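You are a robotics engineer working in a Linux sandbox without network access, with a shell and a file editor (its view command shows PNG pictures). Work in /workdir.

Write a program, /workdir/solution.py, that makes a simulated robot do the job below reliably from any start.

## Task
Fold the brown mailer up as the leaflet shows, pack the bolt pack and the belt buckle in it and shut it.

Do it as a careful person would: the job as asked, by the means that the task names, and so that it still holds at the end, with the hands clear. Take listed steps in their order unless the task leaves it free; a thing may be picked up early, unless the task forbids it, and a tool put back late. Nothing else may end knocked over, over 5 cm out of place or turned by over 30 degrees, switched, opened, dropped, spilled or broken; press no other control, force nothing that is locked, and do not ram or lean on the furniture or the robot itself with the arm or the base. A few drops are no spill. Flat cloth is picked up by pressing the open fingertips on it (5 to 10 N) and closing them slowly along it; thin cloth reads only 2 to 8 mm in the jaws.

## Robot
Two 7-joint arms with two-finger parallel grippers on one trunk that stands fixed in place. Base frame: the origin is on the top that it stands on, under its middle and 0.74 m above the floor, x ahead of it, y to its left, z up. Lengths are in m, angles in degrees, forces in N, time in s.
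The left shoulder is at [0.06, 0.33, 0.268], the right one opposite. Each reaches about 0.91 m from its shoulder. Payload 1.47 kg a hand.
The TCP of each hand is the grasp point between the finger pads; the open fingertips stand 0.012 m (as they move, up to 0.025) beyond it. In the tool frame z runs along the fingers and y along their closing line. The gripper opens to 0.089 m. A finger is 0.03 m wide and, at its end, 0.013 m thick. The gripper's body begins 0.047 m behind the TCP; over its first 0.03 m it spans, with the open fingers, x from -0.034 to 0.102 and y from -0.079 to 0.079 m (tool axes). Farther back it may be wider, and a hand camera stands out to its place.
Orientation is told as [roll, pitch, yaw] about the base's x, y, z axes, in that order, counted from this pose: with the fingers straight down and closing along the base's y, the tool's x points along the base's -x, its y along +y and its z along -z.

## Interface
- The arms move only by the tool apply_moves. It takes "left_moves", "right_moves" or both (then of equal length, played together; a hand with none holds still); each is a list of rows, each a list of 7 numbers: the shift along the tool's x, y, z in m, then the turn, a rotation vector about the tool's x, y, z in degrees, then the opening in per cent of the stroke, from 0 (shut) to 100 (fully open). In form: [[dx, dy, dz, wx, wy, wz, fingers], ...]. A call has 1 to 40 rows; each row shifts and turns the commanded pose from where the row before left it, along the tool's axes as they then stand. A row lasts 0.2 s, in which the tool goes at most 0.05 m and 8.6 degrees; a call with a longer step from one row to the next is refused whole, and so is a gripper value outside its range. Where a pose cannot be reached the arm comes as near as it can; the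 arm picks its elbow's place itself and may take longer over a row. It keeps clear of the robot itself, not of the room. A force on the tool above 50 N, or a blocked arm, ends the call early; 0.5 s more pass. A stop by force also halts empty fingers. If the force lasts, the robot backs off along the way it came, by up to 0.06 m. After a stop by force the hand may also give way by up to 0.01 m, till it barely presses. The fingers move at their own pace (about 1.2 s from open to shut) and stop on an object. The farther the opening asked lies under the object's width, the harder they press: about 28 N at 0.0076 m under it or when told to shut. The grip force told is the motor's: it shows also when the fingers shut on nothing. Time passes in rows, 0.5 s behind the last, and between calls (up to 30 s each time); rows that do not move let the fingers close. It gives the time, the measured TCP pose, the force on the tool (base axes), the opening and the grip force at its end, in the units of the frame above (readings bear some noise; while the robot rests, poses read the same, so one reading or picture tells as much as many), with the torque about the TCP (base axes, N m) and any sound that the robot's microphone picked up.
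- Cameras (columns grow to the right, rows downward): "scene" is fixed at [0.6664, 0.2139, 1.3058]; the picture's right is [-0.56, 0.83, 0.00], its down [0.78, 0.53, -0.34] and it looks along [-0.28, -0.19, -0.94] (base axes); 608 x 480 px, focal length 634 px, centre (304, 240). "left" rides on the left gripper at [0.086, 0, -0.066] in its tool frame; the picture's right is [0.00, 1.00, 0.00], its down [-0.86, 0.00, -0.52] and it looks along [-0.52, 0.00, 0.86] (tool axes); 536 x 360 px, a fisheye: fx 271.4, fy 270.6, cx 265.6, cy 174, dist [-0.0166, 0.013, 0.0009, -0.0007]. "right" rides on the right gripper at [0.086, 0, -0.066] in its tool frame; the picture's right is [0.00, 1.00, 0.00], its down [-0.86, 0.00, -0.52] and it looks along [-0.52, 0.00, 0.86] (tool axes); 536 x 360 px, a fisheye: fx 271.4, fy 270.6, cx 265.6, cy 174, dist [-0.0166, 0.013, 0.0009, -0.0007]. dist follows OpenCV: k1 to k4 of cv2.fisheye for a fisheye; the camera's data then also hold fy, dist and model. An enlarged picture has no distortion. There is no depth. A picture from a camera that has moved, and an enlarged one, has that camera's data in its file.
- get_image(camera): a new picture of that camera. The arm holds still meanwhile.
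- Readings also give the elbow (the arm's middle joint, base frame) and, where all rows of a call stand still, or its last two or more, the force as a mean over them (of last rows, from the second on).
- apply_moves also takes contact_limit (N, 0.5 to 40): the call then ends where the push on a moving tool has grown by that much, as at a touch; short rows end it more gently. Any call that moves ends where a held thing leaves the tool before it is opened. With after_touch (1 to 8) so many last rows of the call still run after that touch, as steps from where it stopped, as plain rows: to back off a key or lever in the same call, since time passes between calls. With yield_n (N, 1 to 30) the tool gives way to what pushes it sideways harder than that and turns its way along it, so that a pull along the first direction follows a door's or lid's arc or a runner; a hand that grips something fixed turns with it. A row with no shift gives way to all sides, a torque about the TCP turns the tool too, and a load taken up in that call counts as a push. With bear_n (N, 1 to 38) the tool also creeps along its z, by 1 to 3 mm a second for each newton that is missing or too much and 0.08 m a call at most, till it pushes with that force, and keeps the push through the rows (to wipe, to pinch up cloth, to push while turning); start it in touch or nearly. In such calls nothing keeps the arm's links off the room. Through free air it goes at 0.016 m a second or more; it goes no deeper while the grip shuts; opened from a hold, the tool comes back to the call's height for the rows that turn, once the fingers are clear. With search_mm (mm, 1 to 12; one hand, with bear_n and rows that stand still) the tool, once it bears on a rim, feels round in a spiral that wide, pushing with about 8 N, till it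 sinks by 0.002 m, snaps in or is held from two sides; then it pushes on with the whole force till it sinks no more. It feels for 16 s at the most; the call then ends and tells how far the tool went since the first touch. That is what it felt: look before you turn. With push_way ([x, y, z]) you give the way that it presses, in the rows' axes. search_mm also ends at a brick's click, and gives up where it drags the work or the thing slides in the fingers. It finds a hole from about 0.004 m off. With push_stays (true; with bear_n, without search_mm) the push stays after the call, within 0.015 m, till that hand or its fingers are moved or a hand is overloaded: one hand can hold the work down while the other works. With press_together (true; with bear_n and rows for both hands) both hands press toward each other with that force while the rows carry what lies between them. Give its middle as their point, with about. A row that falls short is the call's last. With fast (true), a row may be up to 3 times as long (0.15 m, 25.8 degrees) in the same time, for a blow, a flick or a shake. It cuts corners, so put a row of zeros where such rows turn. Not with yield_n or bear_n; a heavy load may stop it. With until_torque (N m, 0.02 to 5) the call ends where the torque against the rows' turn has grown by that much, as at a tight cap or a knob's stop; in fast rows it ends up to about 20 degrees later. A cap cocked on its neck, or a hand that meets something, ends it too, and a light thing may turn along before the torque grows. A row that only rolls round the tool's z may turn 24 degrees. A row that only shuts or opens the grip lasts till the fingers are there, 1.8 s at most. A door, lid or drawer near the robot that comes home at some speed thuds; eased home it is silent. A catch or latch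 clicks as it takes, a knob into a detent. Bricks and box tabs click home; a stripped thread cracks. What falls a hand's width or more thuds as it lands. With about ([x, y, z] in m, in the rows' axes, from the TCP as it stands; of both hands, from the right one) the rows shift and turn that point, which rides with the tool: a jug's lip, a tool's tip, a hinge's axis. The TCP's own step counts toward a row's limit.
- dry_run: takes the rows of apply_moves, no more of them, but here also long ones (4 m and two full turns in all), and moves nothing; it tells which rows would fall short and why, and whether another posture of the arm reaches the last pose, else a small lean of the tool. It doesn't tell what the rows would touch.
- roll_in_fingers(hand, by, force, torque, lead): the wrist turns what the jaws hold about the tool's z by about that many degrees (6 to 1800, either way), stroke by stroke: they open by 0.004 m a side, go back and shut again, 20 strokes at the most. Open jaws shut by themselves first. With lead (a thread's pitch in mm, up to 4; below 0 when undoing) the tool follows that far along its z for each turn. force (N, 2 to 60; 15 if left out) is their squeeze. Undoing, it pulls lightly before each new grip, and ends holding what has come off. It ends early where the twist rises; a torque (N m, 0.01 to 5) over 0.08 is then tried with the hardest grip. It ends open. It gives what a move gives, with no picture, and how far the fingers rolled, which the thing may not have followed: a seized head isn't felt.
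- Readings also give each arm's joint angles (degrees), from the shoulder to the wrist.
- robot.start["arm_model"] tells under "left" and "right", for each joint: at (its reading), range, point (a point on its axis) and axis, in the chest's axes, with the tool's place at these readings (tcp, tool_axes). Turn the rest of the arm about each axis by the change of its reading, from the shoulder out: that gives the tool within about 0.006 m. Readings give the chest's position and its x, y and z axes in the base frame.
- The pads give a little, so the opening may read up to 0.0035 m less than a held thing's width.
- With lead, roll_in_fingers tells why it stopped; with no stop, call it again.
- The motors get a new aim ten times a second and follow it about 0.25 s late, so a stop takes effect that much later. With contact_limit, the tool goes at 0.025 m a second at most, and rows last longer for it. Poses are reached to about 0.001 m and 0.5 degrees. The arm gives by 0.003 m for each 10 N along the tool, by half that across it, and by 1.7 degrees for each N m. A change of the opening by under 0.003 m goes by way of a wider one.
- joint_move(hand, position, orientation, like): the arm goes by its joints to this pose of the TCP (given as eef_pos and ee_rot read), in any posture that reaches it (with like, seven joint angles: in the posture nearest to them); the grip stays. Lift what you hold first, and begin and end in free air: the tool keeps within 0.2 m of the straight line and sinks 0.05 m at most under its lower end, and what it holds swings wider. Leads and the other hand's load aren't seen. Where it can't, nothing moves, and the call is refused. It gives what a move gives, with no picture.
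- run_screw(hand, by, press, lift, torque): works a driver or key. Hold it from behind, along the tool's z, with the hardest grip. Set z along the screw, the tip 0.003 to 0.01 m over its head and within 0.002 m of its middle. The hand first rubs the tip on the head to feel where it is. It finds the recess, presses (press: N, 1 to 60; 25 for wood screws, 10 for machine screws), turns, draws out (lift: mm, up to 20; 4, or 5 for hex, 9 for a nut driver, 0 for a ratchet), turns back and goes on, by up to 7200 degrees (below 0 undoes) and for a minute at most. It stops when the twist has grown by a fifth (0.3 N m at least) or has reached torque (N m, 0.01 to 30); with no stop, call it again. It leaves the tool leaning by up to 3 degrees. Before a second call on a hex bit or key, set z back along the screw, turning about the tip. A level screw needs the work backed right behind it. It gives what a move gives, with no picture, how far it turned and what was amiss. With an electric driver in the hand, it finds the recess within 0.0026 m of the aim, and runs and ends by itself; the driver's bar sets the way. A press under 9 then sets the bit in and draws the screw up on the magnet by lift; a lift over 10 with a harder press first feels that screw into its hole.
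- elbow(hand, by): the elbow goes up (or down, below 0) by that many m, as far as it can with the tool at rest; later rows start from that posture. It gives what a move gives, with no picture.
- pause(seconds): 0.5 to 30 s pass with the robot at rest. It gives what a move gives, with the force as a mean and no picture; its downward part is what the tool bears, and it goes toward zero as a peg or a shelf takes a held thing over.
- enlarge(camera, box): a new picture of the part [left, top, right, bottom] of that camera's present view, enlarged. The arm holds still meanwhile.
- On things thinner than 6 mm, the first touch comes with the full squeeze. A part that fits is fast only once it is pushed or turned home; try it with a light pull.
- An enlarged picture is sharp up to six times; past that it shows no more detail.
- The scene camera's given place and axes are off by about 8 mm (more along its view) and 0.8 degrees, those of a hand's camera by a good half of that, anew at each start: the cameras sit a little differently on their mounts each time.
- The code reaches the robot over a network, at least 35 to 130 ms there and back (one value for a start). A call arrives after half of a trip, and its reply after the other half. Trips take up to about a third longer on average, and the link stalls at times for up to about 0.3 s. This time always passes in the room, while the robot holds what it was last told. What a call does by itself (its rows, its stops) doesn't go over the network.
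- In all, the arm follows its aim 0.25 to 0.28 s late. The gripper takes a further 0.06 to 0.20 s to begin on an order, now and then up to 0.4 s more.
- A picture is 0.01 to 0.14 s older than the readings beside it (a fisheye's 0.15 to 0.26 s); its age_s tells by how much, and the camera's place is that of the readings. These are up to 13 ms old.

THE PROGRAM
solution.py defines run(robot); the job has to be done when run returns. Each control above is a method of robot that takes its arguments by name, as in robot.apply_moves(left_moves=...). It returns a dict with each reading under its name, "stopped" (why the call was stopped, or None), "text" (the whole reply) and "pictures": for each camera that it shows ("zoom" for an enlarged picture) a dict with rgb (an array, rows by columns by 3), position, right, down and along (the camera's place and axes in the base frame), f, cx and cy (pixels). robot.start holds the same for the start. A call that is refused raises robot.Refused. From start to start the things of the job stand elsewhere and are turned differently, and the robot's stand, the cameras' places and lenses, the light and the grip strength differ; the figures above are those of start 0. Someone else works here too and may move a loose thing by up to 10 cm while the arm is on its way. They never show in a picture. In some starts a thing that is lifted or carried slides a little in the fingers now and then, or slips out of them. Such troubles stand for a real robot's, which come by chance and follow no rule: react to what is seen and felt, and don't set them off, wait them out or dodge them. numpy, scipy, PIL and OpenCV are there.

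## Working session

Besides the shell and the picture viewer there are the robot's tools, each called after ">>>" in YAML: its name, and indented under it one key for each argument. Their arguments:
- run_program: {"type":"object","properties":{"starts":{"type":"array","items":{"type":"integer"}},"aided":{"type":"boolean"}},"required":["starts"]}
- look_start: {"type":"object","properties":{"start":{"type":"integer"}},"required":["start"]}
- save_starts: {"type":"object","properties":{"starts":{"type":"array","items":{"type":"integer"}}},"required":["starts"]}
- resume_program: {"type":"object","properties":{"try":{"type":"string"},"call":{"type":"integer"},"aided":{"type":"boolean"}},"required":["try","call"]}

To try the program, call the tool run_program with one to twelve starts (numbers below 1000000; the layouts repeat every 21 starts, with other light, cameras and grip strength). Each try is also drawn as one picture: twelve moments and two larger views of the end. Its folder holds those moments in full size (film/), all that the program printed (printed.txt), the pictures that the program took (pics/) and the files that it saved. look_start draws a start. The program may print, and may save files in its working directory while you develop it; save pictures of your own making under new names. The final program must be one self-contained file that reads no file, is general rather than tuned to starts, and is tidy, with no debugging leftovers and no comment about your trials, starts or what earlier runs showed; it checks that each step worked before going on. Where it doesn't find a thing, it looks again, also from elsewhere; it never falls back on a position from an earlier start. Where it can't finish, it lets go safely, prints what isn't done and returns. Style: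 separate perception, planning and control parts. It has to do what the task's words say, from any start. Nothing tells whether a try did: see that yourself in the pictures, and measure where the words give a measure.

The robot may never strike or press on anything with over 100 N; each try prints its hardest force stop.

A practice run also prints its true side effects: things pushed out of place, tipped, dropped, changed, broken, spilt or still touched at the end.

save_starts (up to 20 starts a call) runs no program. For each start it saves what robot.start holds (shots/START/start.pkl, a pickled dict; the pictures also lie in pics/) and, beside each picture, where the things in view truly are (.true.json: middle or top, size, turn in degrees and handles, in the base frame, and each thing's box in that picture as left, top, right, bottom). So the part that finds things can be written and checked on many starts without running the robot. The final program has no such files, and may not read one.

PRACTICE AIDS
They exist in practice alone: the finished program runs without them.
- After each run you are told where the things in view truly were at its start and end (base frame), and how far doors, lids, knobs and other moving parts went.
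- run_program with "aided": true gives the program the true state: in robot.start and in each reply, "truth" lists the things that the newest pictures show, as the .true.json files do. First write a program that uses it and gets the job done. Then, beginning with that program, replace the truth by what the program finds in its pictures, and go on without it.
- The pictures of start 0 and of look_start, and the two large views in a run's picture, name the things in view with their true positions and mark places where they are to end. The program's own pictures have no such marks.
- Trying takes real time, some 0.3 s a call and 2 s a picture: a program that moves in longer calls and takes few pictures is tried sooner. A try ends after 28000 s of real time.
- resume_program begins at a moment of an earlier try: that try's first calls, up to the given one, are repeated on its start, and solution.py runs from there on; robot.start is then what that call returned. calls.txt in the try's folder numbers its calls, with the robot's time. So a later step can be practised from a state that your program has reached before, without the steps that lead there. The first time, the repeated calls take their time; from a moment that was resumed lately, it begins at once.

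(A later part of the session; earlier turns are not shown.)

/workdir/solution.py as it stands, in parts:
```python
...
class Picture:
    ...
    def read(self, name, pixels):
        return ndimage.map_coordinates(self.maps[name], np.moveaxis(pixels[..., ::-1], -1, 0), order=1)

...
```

```bash
cd /workdir; ls; ls dev | head -80; wc -l src/*.py; cat dev/mk.sh; cat dev/e1.py
```

```text
__pycache__
dev
pics
runs
shots
solution.py
src
start0
carve.py
dbg.py
e0.py
e1.py
e10.py
e11.py
e12.py
e13.py
e14.py
e15.py
e16.py
e17.py
e18.py
e19.py
e2.py
e20.py
e21.py
e3.py
e4.py
e5.py
e6.py
e7.py
e8.py
e9.py
edge.py
fake.py
flt.py
hook.py
kin.py
last.sh
lg.sh
lib.py
map.py
mk.sh
mont.py
off.py
old_strokes.py
pk.py
plan.py
rect.py
res.py
routes
s1.py
s2.py
s3.py
s4.py
s5.py
s6.py
s7.py
s8.py
solution_063.py
src_v1
src_v2
src_v3
src_v4
src_v5
src_v6
src_v7
src_v8
src_v9
states.json
states.py
sub.py
t1.py
t10.py
t100.py
t101.py
t102.py
t103.py
t104.py
t105.py
t106.py
t107.py
t108.py
t11.py
t12.py
t13.py
t14.py
t15.py
t16.py
  161 src/a_base.py
  260 src/b_arm.py
  365 src/c_see.py
  360 src/d_strokes.py
  252 src/e_control.py
  465 src/f_job.py
 1863 total
#!/bin/bash
cd /workdir; cat src/[a-f]_*.py dev/dbg.py dev/states.py dev/hook.py dev/$1.py > solution.py

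# emulated slips near the mailer's wall (development only)
RNG = []; DROPS = [0]
_carry_move = Arms.move
def _dropping(self, arm, path, step=.012, swing=5, carrying=False, **k):
    job = JOB[0]
    if not RNG:
        RNG.append(np.random.default_rng(int(abs(self.robot.start['left_eef_pos'][0]) * 1e5 + abs(self.robot.start['right_eef_pos'][1]) * 1e4)))
        DROPS[0] = 2; trace('DROPS', DROPS[0])
    if carrying and self.opening(arm) > .035 and DROPS[0]:
        hands = between([self.aim[arm]] + list(path), step, swing)
        at = np.array([job.box.from_base(h.p) for h in hands])
        if abs(at[-1, 0]) < .06 and abs(at[-1, 1]) < .06 and abs(at[0, 0]) > .1 and RNG[0].random() < .75:
            u = RNG[0].choice((.054, .057, .06, .063, .1, .11, .125)); i = max(0, int(np.argmax((np.abs(at[:, 0]) < u) & (np.abs(at[:, 1]) < .1))) - 1)
            DROPS[0] -= 1; trace('EMULATED DROP at', at[i].round(3), 'aimed u %.3f' % u)
            rest = [h.opened(.058) for h in hands[i:i + 2]]
            try: _carry_move(self, arm, hands[:i] + rest, .05, 8.5)
            finally: self.wait(1); self.grip(arm, 0); trace('   AFTER', _changes(self.reply))
            for n in ('bolt pack', 'belt buckle'):
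                t = truth(self.reply, n)
                if t: trace('   LIES', n, job.box.from_base(t['centre']).round(3), 'yaw %.0f tilt %s' % (wrap(t['yaw'] - job.box.yaw), t['tilt']))
            raise Trouble('emulated slip')
    return _carry_move(self, arm, path, step, swing, carrying, **k)
Arms.move = _dropping
```

```bash
cd /workdir; cat src/f_job.py
```

```text
# ====================================================================== the job

class Job:
    """The steps of the job. The left hand holds the mailer and the right hand folds it."""

    def __init__(self, robot):
        self.arms = Arms(robot, Room())
        self.eyes = Eyes(self.arms)
        self.mailer, self.items = Mailer(), [bolt_pack(), belt_buckle()]
        self.shift, self.bulge = 0., (0, 0)
        self.side = 0          # the side of the mailer that faces the right arm, once it is at a work place
        self.clicks_before = {}    # for each side wall that has been begun
        self.carrier = None    # the arm that has picked an item up
        self.hold = None       # while the left hand holds the front wall: its pose for an angle of that wall

    @property
    def room(self):
        return self.arms.room

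    @property
    def box(self):
        return self.mailer.frame

    def steps(self):
        """Each step: its name, the folds to look at again before another try, the method and its arguments."""
        pack, buckle = self.items
        return [('measuring the table', None, self.measure_table),
                ('looking round', None, self.survey),
                ('folding the front wall', None, self.raise_front_wall),
                ('folding the back wall', ['back', 'lid'], self.raise_back_wall),
                ('folding the first ears', [], self.fold_ears, 1),
                ('setting the back wall upright', ['back', 'lid'], self.tilt_lid, True),
                ('locking the first side wall', [], self.roll_wall, 1),
                ('laying the lid back', ['lid'], self.tilt_lid, False),
                ('turning the mailer round', None, self.turn_round, 1),
                ('folding the second ears', [], self.fold_ears, -1),
                ('locking the second side wall', [], self.roll_wall, -1),
                ('folding the tuck flap', ['lid', 'tuck'], self.fold_tuck, -1),
                ('folding the first wing', ['lid', ('wing', -1)], self.fold_wing, -1, False),
                ('turning the mailer back', None, self.turn_round, -1),
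                ('packing the bolt pack', [], self.pack, pack, 1),
                ('packing the belt buckle', [], self.pack, buckle, -1),
                ('folding the second wing', ['lid', ('wing', 1)], self.fold_wing, 1, True),
                ('shutting the lid', ['lid', 'tuck'], self.shut)]

    # ------------------------------------------------------------------ helpers

    def right(self, stroke, *names, **options):
        for name in names:
            self.arms.move('right', stroke[name], **options)

    def pinch(self, stroke, what):
        """Goes the stroke's approach and shuts the right hand on a single layer of card."""
        self.right(stroke, 'approach')
        self.arms.grip('right', 0)
        self.arms.feel('right', what, .0015, .006)

    def mind(self):
        """Has the arms keep clear of the mailer as it stands now."""
        placed, finished = self.mailer.placements(), ('outer', -1) in self.mailer.fixed
        self.room.work = [('tray', self.box.axes, self.box.origin, TRAY if finished else OPEN_TRAY)]
        self.room.work += [('lid', *placed[i], self.mailer.slabs[i].bounds) for i in self.mailer.branch('lid')]

    def look(self, *folds):
        """Sees where the mailer is, and how the named folds stand."""
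        self.mind()
        azimuth = self.box.yaw + {1: -20, -1: 200}[self.side] if self.side else -45
        self.eyes.find_mailer(self.mailer, azimuth, folds)
        self.mind()

    def check(self, folds):
        """`folds` gives the angle that each fold should have now and the least that will do."""
        for key, (angle, _) in folds.items():
            self.mailer[key] = angle
        self.look(*folds)
        for key, (_, least) in folds.items():
            if self.mailer[key] < least:
                raise Trouble(f'the {key if isinstance(key, str) else key[0]} panel stands at {self.mailer[key]:.0f} degrees')

    def take_hold(self, side, **grip):
        """Has the left hand hold the mailer by its front wall, upright, at the work place for this side.

        Where the left hand cannot fetch the mailer, the right hand brings it."""
        goal = work_place(self.room, side, self.shift)
        for _ in range(7):
            by = wrap(goal.yaw - self.box.yaw)
            there = np.linalg.norm(goal.origin - self.box.origin) < (.02 if self.hold else .01) and abs(by) < (7 if self.hold else 4)
            if self.hold and self.hold.keywords == grip and there and self.arms.opening('left') > .0015:
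                return
            if self.hold:
                self.let_go()
                self.look('front')
                continue
            frames = [self.box] + ([] if there else slide(self.box, goal, by, (0, 0) if self.side else self.bulge))
            frames, angle = [frame.mirrored(side) for frame in frames], min(self.mailer['front'], 86)
            self.arms.park('right')
            try:
                arm, stroke = 'left', self.arms.prepare('left', carry_stroke(frames, angle, grip), margin=.005 if there else .012)
            except NoWay:
                self.arms.park('left')
                arm, stroke = 'right', self.arms.prepare('right', carry_stroke(frames, angle, dict(u=.035, lean=0)), either_way=True)
            try:
                self.arms.reach(arm, stroke['approach'])
                self.arms.grip(arm, 0)
                self.arms.feel(arm, 'the front wall', .0015, .006)
                self.arms.move(arm, stroke['carry'], step=.02, carrying=True)
                self.mailer.put(frames[-1])
                self.mailer['front'], self.side = 90, side
                if arm == 'left':
                    self.hold = partial(holder, frames[-1], **grip)
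                else:
                    self.arms.move(arm, stroke['leave'], step=.02)
                    self.mailer['front'] = angle
            except Trouble as trouble:
                print(trouble)
                self.arms.withdraw(arm)
                self.arms.park(arm)
            self.look('front')
        raise Trouble('the mailer does not come to its work place')

    def carry_by_wall(self, side, goal, by):
        """The right hand slides the mailer to the goal by a finished side wall, and turns it by `by` on the way."""
        stroke = self.arms.prepare('right', turn_stroke(self.box.mirrored(side), slide(self.box, goal, by)), either_way=True)
        self.arms.reach('right', stroke['approach'])
        self.arms.grip('right', 0)
        self.arms.feel('right', 'the side wall', .006, .014)
        self.right(stroke, 'carry', step=.02, swing=7, carrying=True)
        self.right(stroke, 'leave')
        self.mailer.put(goal)

    def recover(self):
        """After trouble, sets down what a hand carries and takes the hands out of the work; the holding hand stays."""
        carrier, self.carrier = self.carrier, None
        for arm in ('right',) if self.hold else ('right', 'left'):
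            hand = self.arms.aim[arm]
            if arm == carrier and self.arms.opening(arm) > .01:
                with suppress(Trouble):
                    self.arms.move(arm, [hand.shifted((.025 - hand.p[2]) * UP)], step=.005, contact_limit=4.)
                self.arms.withdraw(arm)
            elif hand.p[2] < .1 or self.room.depth_in_work(hand.p) > -.04:
                self.arms.withdraw(arm)
        if self.side and not self.hold:
            with suppress(NoWay):
                self.arms.park('left')

    def let_go(self):
        if self.hold:
            hold, self.hold = self.hold, None
            self.arms.move('left', [hold(87)])
            self.arms.grip('left', .056)
            self.mailer['front'] = 90 if self.mailer.fixed else 65
            self.arms.move('left', [self.arms.aim['left'].backed(.08)], step=.02)
            self.arms.park('left')

    # ------------------------------------------------------------------ steps

    def measure_table(self):
        """Measures the right camera and the table, which tells where the shelf is. Till then the left arm keeps still."""
        pictures = list(islice(self.eyes.pictures('right', (.2, .22, 0), [(-90, 45), (-110, 45), (-70, 40), (-90, 32)], .52), 1))
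        pictures += self.eyes.calibrate('right', self.mailer)
        self.arms.room = Room(table_edge(pictures, 0, np.arange(-.4, .36, .004)), table_edge(pictures, 1, np.arange(.12, .3, .002)))

    def survey(self):
        """Measures the left camera and finds the things to be packed."""
        self.arms.park('right')
        self.eyes.calibrate('left', self.mailer)
        for item, y in zip(self.items, (-.28, .3)):
            if not self.eyes.find_item(item, self.box, (.2, y)):
                raise Trouble(f'the {item.name} is not found')
        self.arms.park('left')

    def drag(self):
        goal = pinch_place(self.room, self.box)
        for u in (-.125, .125, 0) if abs(wrap(goal.yaw - self.box.yaw)) > 8 else (0, -.125):
            try:
                stroke = self.arms.prepare('right', drag_stroke(self.room, self.box, goal, u), either_way=True, margin=.012)
                break
            except NoWay:
                continue
        else:
            raise NoWay('the right arm does not reach the blank')
        self.right(stroke, 'approach', step=.02)
        if self.arms.move('right', [self.arms.aim['right'].shifted(-.012 * UP)], step=.003, contact_limit=2.):
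            sink = self.arms.aim['right'].p - stroke['drag'][0].p - .002 * UP
            self.arms.move('right', [hand.shifted(sink) for hand in stroke['drag']], step=.008, swing=4)
            self.mailer.put(stroke_end(self.box, stroke['drag']))
        self.arms.move('right', [self.arms.aim['right'].backed(.1)], step=.02)

    def reach_front_wall(self):
        """Draws the blank forward and round till a finger can get under its front wall. Gives the stroke that folds it."""
        for _ in range(10):
            self.look(*['front'] if self.mailer['front'] else [])
            angle = self.mailer['front']
            if self.box.to_base(on_front_wall(.06, 0, .036))[0] > self.room.front + .02 or angle > 25:
                try:
                    strokes = [front_wall_stroke(self.box, skew - self.box.yaw, angle) for skew in (42, 50, 58)]
                    return self.arms.prepare('right', *strokes, margin=.02)
                except NoWay:
                    pass
            self.drag()
        raise Trouble('the blank does not follow the fingers')

    def raise_front_wall(self):
        stroke = self.reach_front_wall()
        self.pinch(stroke, 'the front wall')
        self.mailer['front'] = 40
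        self.right(stroke, 'fold', 'ease', 'leave')
        self.check({'front': (72, 50)})
        self.shift, self.bulge = way_round(self.room, self.box, self.items)

    def raise_back_wall(self):
        self.take_hold(1, lean=4)
        stroke = self.arms.prepare('right', back_wall_stroke(self.box, *self.lid_angles()))
        self.pinch(stroke, 'the wing')
        self.right(stroke, 'lift')
        self.arms.move('left', [self.hold(85), self.hold(80)])
        self.right(stroke, 'fold')
        self.arms.wait(10)
        self.right(stroke, 'ease', 'leave')
        self.arms.move('left', [self.hold(85), self.hold(90)])
        self.mailer['lid'] = -38
        self.check({'back': (84, 70), 'lid': (-38, -90)})

    def fold_ears(self, side):
        self.take_hold(side)
        box = self.box.mirrored(side)
        for out in (-1, 1):
            stroke = self.arms.prepare('right', ear_stroke(box, out))
            self.right(stroke, 'approach', 'fold')
            self.arms.wait(10)
            self.right(stroke, 'leave')
        self.check({('front ear', side): (88, 55), ('back ear', side): (88, 55)})

    def tilt_lid(self, upright):
        """A lid that leans back draws the back wall with it, whose ear then stands too high for the first side wall."""
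        self.take_hold(1)
        stroke = self.arms.prepare('right', lid_tilt_stroke(self.box, *self.lid_angles(), upright))
        self.pinch(stroke, 'the wing')
        self.right(stroke, 'fold')
        self.arms.wait(.5 if upright else 8)
        self.right(stroke, 'ease', 'leave')
        self.check({'back': (84, 78), 'lid': (0, -20)} if upright else {'lid': (-38, -90)})

    def roll_wall(self, side):
        self.take_hold(side)
        stroke = self.arms.prepare('right', side_wall_stroke(self.box.mirrored(side), side in self.clicks_before))
        clicks = self.clicks_before.setdefault(side, self.arms.clicks)
        self.mailer['outer', side], self.mailer['top', side], self.mailer['inner', side] = 55, 60, 40
        self.right(stroke, 'approach', 'lift')
        for _ in range(3):
            self.right(stroke, 'crease', step=.004)
            self.arms.wait(4)
            self.right(stroke, 'ease', 'roll', step=.006)
            if self.arms.opening('right') < .039 and self.arms.force('right')[2] < 9:
                break
            self.arms.move('right', stroke['roll'][::-1] + stroke['ease'][-1:], step=.006)
        else:
            raise Trouble('the side wall does not roll in')
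        self.right(stroke, 'squeeze', step=.002)
        self.arms.feel('right', 'the rolled side wall', .006, .013)
        self.right(stroke, 'draw', step=.002)
        self.right(stroke, 'release')
        firm_presses = 0
        for shift in (0, 0, .002, -.002):
            press, leave = ([hand.shifted(self.box.axes @ (side * shift, 0, 0)) for hand in stroke[name]] for name in ('press', 'leave'))
            self.arms.move('right', press, step=.004)
            firm_presses += self.arms.force('right')[2] > 15
            self.arms.move('right', leave)
            if firm_presses == 2:
                break
        if self.arms.clicks < clicks + 2:
            raise Trouble('the tabs of the side wall have not clicked')
        self.mailer.fix({(name, side): 90 for name in ('outer', 'top', 'inner', 'front ear', 'back ear')} | {'front': 90, 'back': 85})
        self.look()

    def turn_round(self, side):
        """Turns the mailer by a finished side wall, the lid passing outside, till the other side is at hand."""
        self.let_go()
        self.look()
        goal = work_place(self.room, -side, self.shift)
        goal = Frame(max(goal.x, .26), goal.y, goal.yaw)
        self.carry_by_wall(side, goal, -side * ((side * (self.box.yaw - goal.yaw) + 90) % 360 - 90))
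        self.side = -side
        self.look()

    def lid_angles(self):
        return self.mailer['back'], self.mailer['back'] + self.mailer['lid']

    def fold_tuck(self, side):
        stroke = self.arms.prepare('right', tuck_stroke(self.box.mirrored(side), *self.lid_angles()))
        self.pinch(stroke, 'the tuck flap')
        self.right(stroke, 'fold')
        self.arms.wait(3)
        self.right(stroke, 'ease', 'leave')
        self.check({'tuck': (62, 40)})

    def fold_wing(self, side, last):
        """Folds a wing of the lid so that it stays. After the last one, the lid is tipped forwards."""
        self.take_hold(side, **(dict(reach=.036) if last else {}))
        box = self.box.mirrored(side)
        if self.mailer['wing', side] < 25:
            stroke = self.arms.prepare('right', wing_bend_stroke(box, *self.lid_angles()))
            self.pinch(stroke, 'the wing')
            self.right(stroke, 'fold', 'ease', 'leave')
        stroke = self.arms.prepare('right', wing_squeeze_stroke(box, *self.lid_angles(), last))
        self.right(stroke, 'approach', 'sweep', 'squeeze')
        if last:
            self.let_go()
            self.right(stroke, 'lower')
            self.mailer['lid'] = 29
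        self.arms.wait(10)
        self.right(stroke, 'leave')
        self.check({'lid': (self.mailer['lid'], -90), ('wing', side): (96, 80)})

    def pack(self, item, side):
        """Lays the item across the mailer's floor on this side. One that lies awkwardly is first brought into easy reach."""
        others = [other for other in self.items if other is not item]
        for _ in range(7):
            found = self.eyes.find_item(item, self.box, item.frame.origin, self.box.origin)
            if found and well_packed(self.box.mirrored(side), item):
                self.make_room(item)
                return
            if found and not cramped(self.box, item, others) and self.fetch(item, side, others):
                self.look()
            elif not self.make_room(item):
                if not found:
                    raise Trouble(f'the {item.name} is not found')
                self.shove(item, [[nudge_stroke(self.box, item)]] if item.level else shove_strokes(self.room, self.box, item, others))
                self.look()
        raise Trouble(f'the {item.name} does not come to lie in the mailer')

    def make_room(self, item):
        """Slides the mailer away from an item that lies beside it, or else back to its work place. Tells whether it had to."""
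        goal = packing_place(self.room, self.shift, item)
        if np.linalg.norm(goal.origin - self.box.origin) < .025:
            return False
        farther_wall = 1 if self.box.from_base(item.frame.origin)[0] < 0 else -1
        self.carry_by_wall(farther_wall, goal, wrap(goal.yaw - self.box.yaw))
        self.look()
        return True

    def fetch(self, item, side, others):
        """Carries the item to its place in the mailer, or else to a free spot. Tells whether an arm could reach it."""
        place = self.box.to_base((side * (item.size[1] / 2 + .008), 0, 0))
        for arm, stroke, pick in self.hover(item, place, free_spots(self.room, self.box, item, others)):
            if not item.level and not confirm_item(item, self.eyes.picture(arm)):
                raise Trouble(f'the {item.name} is no longer where it was')
            if self.arms.gets_through(arm, stroke | pick()):
                self.carry(item, arm, stroke | pick())
                return True
        return False

    def hover(self, item, place, spots):
        """Brings a hand over the item in one way after another, each with a stroke to its place or else to a free spot."""
        arms = sorted(OTHER, key=lambda arm: -abs(SHOULDER[arm][1] - item.frame.y))
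        plans = [(arm, 0, way, True) for way in (1, -1) for arm in arms]
        plans += [(arm, lean, way, False) for lean in (0, 20, -20, 35, -35, 50, -50) for arm in arms for way in (1, -1)]
        for arm, lean, way, packed in plans:
            pick, at = pick_stroke(item, lean, way), AT_PACKING if item.level else AT_TABLE
            if not any(self.arms.postures(arm, [whole(pick)], None, at, .006 if packed else .014)):
                continue
            goals = [[Frame(*place[:2], self.box.yaw - 90 * way)]] if packed else \
                    [[Frame(*spot, item.frame.yaw + spin) for spin in (0, 60, -60, 120, -120)] for spot in spots]
            for group in goals:
                strokes = [pick | rest for goal in group for rest in place_strokes(self.room, self.box, item, lean, way, goal, packed)]
                try:
                    stroke = self.arms.prepare_past(arm, strokes, AT_PACKING if packed else at, .014)
                except NoWay:
                    continue
                yield arm, stroke, partial(pick_stroke, item, lean, way)
                break

    def shove(self, item, ways):
        """Moves the item without gripping it, in the first of these groups of ways that an arm can go."""
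        for strokes, arm in product(ways, OTHER):
            try:
                stroke = self.arms.prepare_past(arm, strokes, AT_PACKING if item.level else AT_TABLE, .006)
            except NoWay:
                continue
            if self.arms.gets_through(arm, stroke):
                self.arms.move(arm, stroke['down'], step=.004, contact_limit=3.)
                start, short = self.arms.aim[arm].p, self.arms.aim[arm].p - stroke['down'][0].p
                self.arms.move(arm, [hand.shifted(short) for hand in stroke['push']], step=.005, contact_limit=15.)
                item.values[:2] += .7 * (self.arms.aim[arm].p - start)[:2]
                self.arms.move(arm, [self.arms.aim[arm].shifted(stroke['leave'][0].p - stroke['push'][-1].p)])
                return self.arms.park(arm)
        raise NoWay(f'the {item.name} is out of reach')

    def carry(self, item, arm, stroke):
        """Picks the item up and takes it to the goal. If something is in the way there, it is put back."""
        held = f'the {item.name}', item.size[1] - .007, item.size[1] + .004
        self.arms.move(arm, stroke['approach'], step=.02)
        self.arms.reach(arm, stroke['down'], 8.)
        self.arms.grip(arm, 0)
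        self.arms.feel(arm, *held)
        self.carrier, start = arm, item.frame
        try:
            self.arms.move(arm, stroke['lift'] + stroke['carry'], step=.02, swing=7, carrying=True)
        finally:
            item.put(stroke_end(start, stroke['down'] + [self.arms.aim[arm]]))
        self.arms.feel(arm, *held)
        self.arms.move(arm, stroke['lower'], step=.004, contact_limit=4.)
        if self.arms.aim[arm].p[2] > stroke['lower'][0].p[2] + .02:
            self.arms.move(arm, stroke['carry'][::-1] + stroke['lift'], step=.02, swing=7)
            self.arms.move(arm, [stroke['down'][0].opened(0.)], step=.004, contact_limit=4.)
            self.arms.grip(arm, stroke['down'][0].width)
            self.arms.move(arm, stroke['approach'][::-1])
            item.put(start)
        else:
            above = (self.arms.aim[arm].p[2] - stroke['lower'][0].p[2]) * UP
            self.arms.move(arm, [hand.shifted(above) for hand in stroke['settle']], step=.003)
            self.arms.grip(arm, stroke['leave'][0].width)
            self.arms.move(arm, stroke['leave'][1:])
        self.carrier = None
        self.arms.park(arm)

    def shut(self):
        stroke = shut_stroke(self.box)
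        _, posture = next(self.arms.postures('right', [whole(stroke)], None, AT_WORK, .004), (0, None))
        stop = self.arms.prepare('left', *backstop_strokes(self.box), clear_of=posture)
        self.arms.move('left', stop['approach'])
        stroke = self.arms.prepare('right', stroke, either_way=True)
        self.right(stroke, 'approach')
        self.right(stroke, 'lead', 'press', step=.004, swing=3)
        self.right(stroke, 'leave')
        propped = self.arms.move('right', stroke['seat'], step=.003, contact_limit=12.)
        self.right(stroke, 'away')
        self.arms.move('left', stop['leave'])
        self.mailer.fix({('wing', 1): 90, ('wing', -1): 90, 'front': 87, 'back': 86})
        self.mailer['lid'] = 92
        self.mind()
        self.arms.park('left')
        if propped:
            raise Trouble('something keeps the lid from going right down')
        self.check({'lid': (92, 86), 'tuck': (87, 62)})
        self.arms.park('right')


def run(robot):
    job = Job(robot)
    steps = job.steps()
    failures = 0
    while steps and failures < 5:
        name, folds, step, *arguments = steps[0]
        try:
            if failures:
                job.recover()
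                if folds is not None:
                    job.look(*folds)
            step(*arguments)
            steps, failures = steps[1:], 0
        except (Trouble, robot.Refused) as trouble:
            print(f'Trouble in {name}: {trouble}')
            failures += 1
    if steps:
        for way_out in (job.recover, job.let_go):
            try:
                way_out()
            except (Trouble, robot.Refused) as trouble:
                print(f'Trouble in letting go: {trouble}')
        print('Not done: ' + ', '.join(name for name, *_ in steps) + '.')
    else:
        print('The mailer is folded, packed and shut.')
```

```bash
cd /workdir; mkdir -p dev/src_v10 && cp src/*.py dev/src_v10/; dev/mk.sh e1; python -c "import ast;ast.parse(open('solution.py').read())"
```

```text
(no output)
```

>>> run_program:
  starts: [106,107,108,109,110,111,112,113,115,116,117,118]
  aided: true

```text
start 106: the program ran to its end; ended at 994 s after 451 calls; force stops 0; side effects: none; picture: runs/072_start106/film.png
truly, at the start (base frame, m): brown mailer middle [0.176, -0.11, 0.002], turned 68.0 degrees; bolt pack middle [0.2, -0.4, 0.009], turned -128.0 degrees; brown mailer inside top [0.172, -0.108, 0.003], turned 68.0 degrees; belt buckle middle [0.044, 0.187, 0.011], turned 123.0 degrees; push rivet middle [0.01, -0.677, 0.017], turned -90.0 degrees; heater key middle [0.085, -0.685, 0.014], turned 78.0 degrees; brown mailer right front ear middle [0.299, -0.035, 0.002], turned to -0.0 degrees (shut 90.0, open 0.0); push rivet middle [0.01, -0.633, 0.017], turned -90.0 degrees; switch slider middle [0.155, -0.685, 0.017], turned 90.0 degrees; fan key middle [0.085, -0.627, 0.014], turned 74.0 degrees; rivet block middle [0.01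, -0.655, 0.009], turned 90.0 degrees; switch slider middle [0.155, -0.627, 0.017], turned 96.0 degrees; brown mailer front wall middle [0.258, -0.142, 0.002], turned to 0.0 degrees (shut 90.0, open 0.0); brown mailer right wall top middle [0.235, 0.039, 0.002], turned to 0.0 degrees (shut 90.0, open 0.0); brown mailer right outer wall middle [0.222, 0.006, 0.002], turned to -0.0 degrees (shut 90.0, open 0.0); memory key middle [0.23, -0.685, 0.014], turned 90.0 degrees
truly, at the end (base frame, m): brown mailer middle [0.26, -0.076, 0.002], turned -60.0 degrees; bolt pack middle [0.273, -0.159, 0.074], turned -154.0 degrees; brown mailer inside top [0.264, -0.074, 0.003], turned -60.0 degrees; belt buckle middle [0.044, 0.187, 0.011], turned 123.0 degrees; brown mailer left lid wing middle [0.288, 0.034, 0.122], turned to 90.5 degrees (shut 90.0, open 0.0); brown mailer left wall top middle [0.216, 0.003, 0.064], turned to 92.4 degrees (shut 90.0, open 0.0); brown mailer left inner wall middle [0.217, -0.001, 0.033], turned to 87.0 degrees (shut 90.0, open 0.0); brown mailer left outer wall middle [0.214, 0.006, 0.033], turned to 89.5 degrees (shut 90.0, open 0.0); brown mailer left back ear middle [0.245, 0.02, 0.034], turned to 89.5 degrees (shut 90.0, open 0.0); brown mailer lid middle [0.344, -0.028, 0.107], turned to -33.2 degrees (shut 90.0, open 0.0); brown mailer tuck flap middle [0.364, -0.017, 0.176], turned to 61.1 degrees (shut 90.0, open 0.0); brown mailer front wall middle [0.211, -0.104, 0.033], turned to 89.1 degrees (shut 90.0, open 0.0); brown mailer back wall middle [0.312, -0.046, 0.033], turned to 84.9 degrees (shut 90.0, open 0.0); brown mailer right wall top middle [0.305, -0.154, 0.065], turned to 90.6 degrees (shut 90.0, open 0.0); brown mailer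 right inner wall middle [0.303, -0.151, 0.033], turned to 88.8 degrees (shut 90.0, open 0.0); brown mailer right outer wall middle [0.306, -0.157, 0.033], turned to 89.5 degrees (shut 90.0, open 0.0)
truly, parts that move: brown mailer right front ear turns from 90 (shut) to 0 (open) degrees: -0 at the start, -0 to 153 on the way, 89.5 at the end; brown mailer front wall turns from 90 (shut) to 0 (open) degrees: 0 at the start, -0.2 to 129.4 on the way, 89.1 at the end; brown mailer right wall top turns from 90 (shut) to 0 (open) degrees: 0 at the start, 0 to 95.1 on the way, 90.6 at the end; brown mailer right outer wall turns from 90 (shut) to 0 (open) degrees: -0 at the start, -0 to 90.5 on the way, 89.5 at the end; brown mailer right inner wall turns from 90 (shut) to 0 (open) degrees: 0 at the start, 0 to 110.3 on the way, 88.8 at the end; brown mailer right back ear turns from 90 (shut) to 0 (open) degrees: 0 at the start, -18 to 147.4 on the way, 89.5 at the end; brown mailer left front ear turns from 90 (shut) to 0 (open) degrees: -0 at the start, -0 to 154.7 on the way, 89.5 at the end; brown mailer back wall turns from 90 (shut) to 0 (open) degrees: -0 at the start, -0.1 to 144.1 on the way, 84.9 at the end
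Trouble in locking the second side wall: the right hand has not got the rolled side wall
Trouble in packing the bolt pack: the left hand has met something in its way
Trouble in packing the bolt pack: emulated slip
Trouble in packing the bolt pack: the right hand has met something in its way
Trouble in packing the bolt pack: the right hand has met something in its way
Trouble in packing the bolt pack: the right hand has met something in its way
Not done: packing the bolt pack, packing the belt buckle, folding the second wing, shutting the lid.

start 107: the program ran to its end; ended at 1098 s after 492 calls; force stops 0; side effects: none; picture: runs/072_start107/film.png
truly, at the start (base frame, m): brown mailer middle [0.24, -0.045, 0.002], turned 83.0 degrees; bolt pack middle [0.247, -0.382, 0.009], turned 75.0 degrees; brown mailer inside top [0.236, -0.045, 0.003], turned 83.0 degrees; belt buckle middle [0.2, 0.281, 0.011], turned 80.0 degrees; brown mailer left front ear middle [0.311, -0.17, 0.002], turned to -0.0 degrees (shut 90.0, open 0.0); brown mailer right front ear middle [0.34, 0.058, 0.002], turned to -0.0 degrees (shut 90.0, open 0.0); brown mailer left outer wall middle [0.224, -0.169, 0.002], turned to -0.0 degrees (shut 90.0, open 0.0); brown mailer left wall top middle [0.219, -0.204, 0.002], turned to 0.0 degrees (shut 90.0, open 0.0); brown mailer right wall top middle [0.26, 0.114, 0.002], turned to 0.0 degrees (shut 90.0, open 0.0); brown mailer right outer wall middle [0.255, 0.079, 0.002], turned to -0.0 degrees (shut 90.0, open 0.0); brown mailer right inner wall middle [0.264, 0.148, 0.002], turned to 0.0 degrees (shut 90.0, open 0.0); brown mailer front wall middle [0.327, -0.056, 0.002], turned to 0.0 degrees (shut 90.0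, open 0.0); brown mailer left inner wall middle [0.215, -0.238, 0.002], turned to 0.0 degrees (shut 90.0, open 0.0); brown mailer left back ear middle [0.139, -0.148, 0.002], turned to 0.0 degrees (shut 90.0, open 0.0); brown mailer right back ear middle [0.168, 0.08, 0.002], turned to 0.0 degrees (shut 90.0, open 0.0); brown mailer back wall middle [0.152, -0.034, 0.002], turned to -0.0 degrees (shut 90.0, open 0.0)
truly, at the end (base frame, m): brown mailer middle [0.28, -0.067, 0.002], turned -63.0 degrees; bolt pack middle [0.301, -0.088, 0.012], turned -154.0 degrees; brown mailer inside top [0.284, -0.065, 0.003], turned -63.0 degrees; belt buckle middle [0.272, -0.036, 0.014], turned -152.0 degrees; brown mailer right wall top middle [0.321, -0.147, 0.065], turned to 90.3 degrees (shut 90.0, open 0.0); brown mailer right outer wall middle [0.322, -0.15, 0.033], turned to 89.5 degrees (shut 90.0, open 0.0); brown mailer right lid wing middle [0.32, -0.136, 0.041], turned to 96.2 degrees (shut 90.0, open 0.0); brown mailer right inner wall middle [0.319, -0.144, 0.034], turned to 89.0 degrees (shut 90.0, open 0.0); brown mailer lid middle [0.285, -0.064, 0.064], turned to 93.3 degrees (shut 90.0, open 0.0); brown mailer back wall middle [0.332, -0.04, 0.033], turned to 86.8 degrees (shut 90.0, open 0.0); brown mailer tuck flap middle [0.234, -0.09, 0.036], turned to 85.6 degrees (shut 90.0, open 0.0); brown mailer front wall middle [0.228, -0.093, 0.033], turned to 87.4 degrees (shut 90.0, open 0.0); brown mailer left back ear middle [0.269, 0.029, 0.033], turned to 89.5 degrees (shut 90.0, open 0.0); memory key middle [0.28, -0.519, 0.014], turned 82.0 degrees; brown mailer left wall top middle [0.239, 0.014, 0.064], turned to 92.3 degrees (shut 90.0, open 0.0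); brown mailer left lid wing middle [0.248, 0.007, 0.041], turned to 94.9 degrees (shut 90.0, open 0.0)
truly, parts that move: brown mailer left front ear turns from 90 (shut) to 0 (open) degrees: -0 at the start, -0 to 152.6 on the way, 89.5 at the end; brown mailer right front ear turns from 90 (shut) to 0 (open) degrees: -0 at the start, -0 to 150.9 on the way, 89.5 at the end; brown mailer left outer wall turns from 90 (shut) to 0 (open) degrees: -0 at the start, -1.3 to 90.5 on the way, 89.5 at the end; brown mailer left wall top turns from 90 (shut) to 0 (open) degrees: 0 at the start, 0 to 98.2 on the way, 92.3 at the end; brown mailer right wall top turns from 90 (shut) to 0 (open) degrees: 0 at the start, 0 to 96.4 on the way, 90.3 at the end; brown mailer right outer wall turns from 90 (shut) to 0 (open) degrees: -0 at the start, -0 to 90.5 on the way, 89.5 at the end; brown mailer right inner wall turns from 90 (shut) to 0 (open) degrees: 0 at the start, 0 to 110.5 on the way, 89 at the end; brown mailer front wall turns from 90 (shut) to 0 (open) degrees: 0 at the start, 0 to 129.9 on the way, 87.4 at the end
Trouble in packing the bolt pack: emulated slip
Trouble in packing the belt buckle: the right arm did not get through: it fell short
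The mailer is folded, packed and shut.

start 108: the program ran to its end; ended at 1376 s after 632 calls; force stops 0; side effects: none; picture: runs/072_start108/film.png
truly, at the start (base frame, m): brown mailer middle [0.167, -0.101, 0.002], turned 119.0 degrees; bolt pack middle [0.244, -0.44, 0.009], turned -138.0 degrees; brown mailer inside top [0.163, -0.103, 0.003], turned 119.0 degrees; belt buckle middle [0.114, 0.23, 0.011], turned 22.0 degrees; push rivet middle [0.01, -0.677, 0.017], turned -90.0 degrees; heater key middle [0.085, -0.685, 0.014], turned 78.0 degrees; push rivet middle [0.01, -0.633, 0.017], turned -90.0 degrees; switch slider middle [0.155, -0.685, 0.017], turned 90.0 degrees; fan key middle [0.085, -0.627, 0.014], turned 74.0 degrees; rivet block middle [0.01, -0.655, 0.009], turned 90.0 degrees; switch slider middle [0.155, -0.627, 0.017], turned 96.0 degrees; memory key middle [0.23, -0.685, 0.014], turned 90.0 degrees; relay middle [0.085, -0.57, 0.008], turned 90.0 degrees; circuit board middle [0.0, -0.9, 0.021], turned 90.0 degrees; switch slider middle [0.155, -0.569, 0.017], turned 102.0 degrees; memory key middle [0.23, -0.627, 0.014], turned 86.0 degrees
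truly, at the end (base frame, m): brown mailer middle [0.244, -0.048, 0.002], turned -61.0 degrees; bolt pack middle [0.273, -0.046, 0.012], turned 109.0 degrees; brown mailer inside top [0.247, -0.046, 0.003], turned -61.0 degrees; belt buckle middle [0.114, 0.23, 0.011], turned 22.0 degrees; brown mailer left lid wing middle [0.271, 0.058, 0.123], turned to 94.2 degrees (shut 90.0, open 0.0); brown mailer left wall top middle [0.201, 0.031, 0.064], turned to 93.5 degrees (shut 90.0, open 0.0); brown mailer left outer wall middle [0.199, 0.034, 0.033], turned to 89.6 degrees (shut 90.0, open 0.0); brown mailer left inner wall middle [0.202, 0.028, 0.033], turned to 85.9 degrees (shut 90.0, open 0.0); brown mailer left back ear middle [0.231, 0.047, 0.034], turned to 89.5 degrees (shut 90.0, open 0.0); brown mailer lid middle [0.326, -0.004, 0.109], turned to -30.1 degrees (shut 90.0, open 0.0); brown mailer tuck flap middle [0.342, 0.006, 0.18], turned to 60.5 degrees (shut 90.0, open 0.0); brown mailer front wall middle [0.194, -0.075, 0.033], turned to 89.7 degrees (shut 90.0, open 0.0); brown mailer back wall middle [0.296, -0.02, 0.033], turned to 85.2 degrees (shut 90.0, open 0.0); brown mailer right wall top middle [0.287, -0.127, 0.065], turned to 88.8 degrees (shut 90.0, open 0.0); brown mailer right inner wall middle [0.285, -0.124, 0.034], turned to 90.6 degrees (shut 90.0, open 0.0); brown mailer right lid wing middle [0.376, -0.096, 0.11], turned to 0.1 degrees (shut 90.0, open 0.0)
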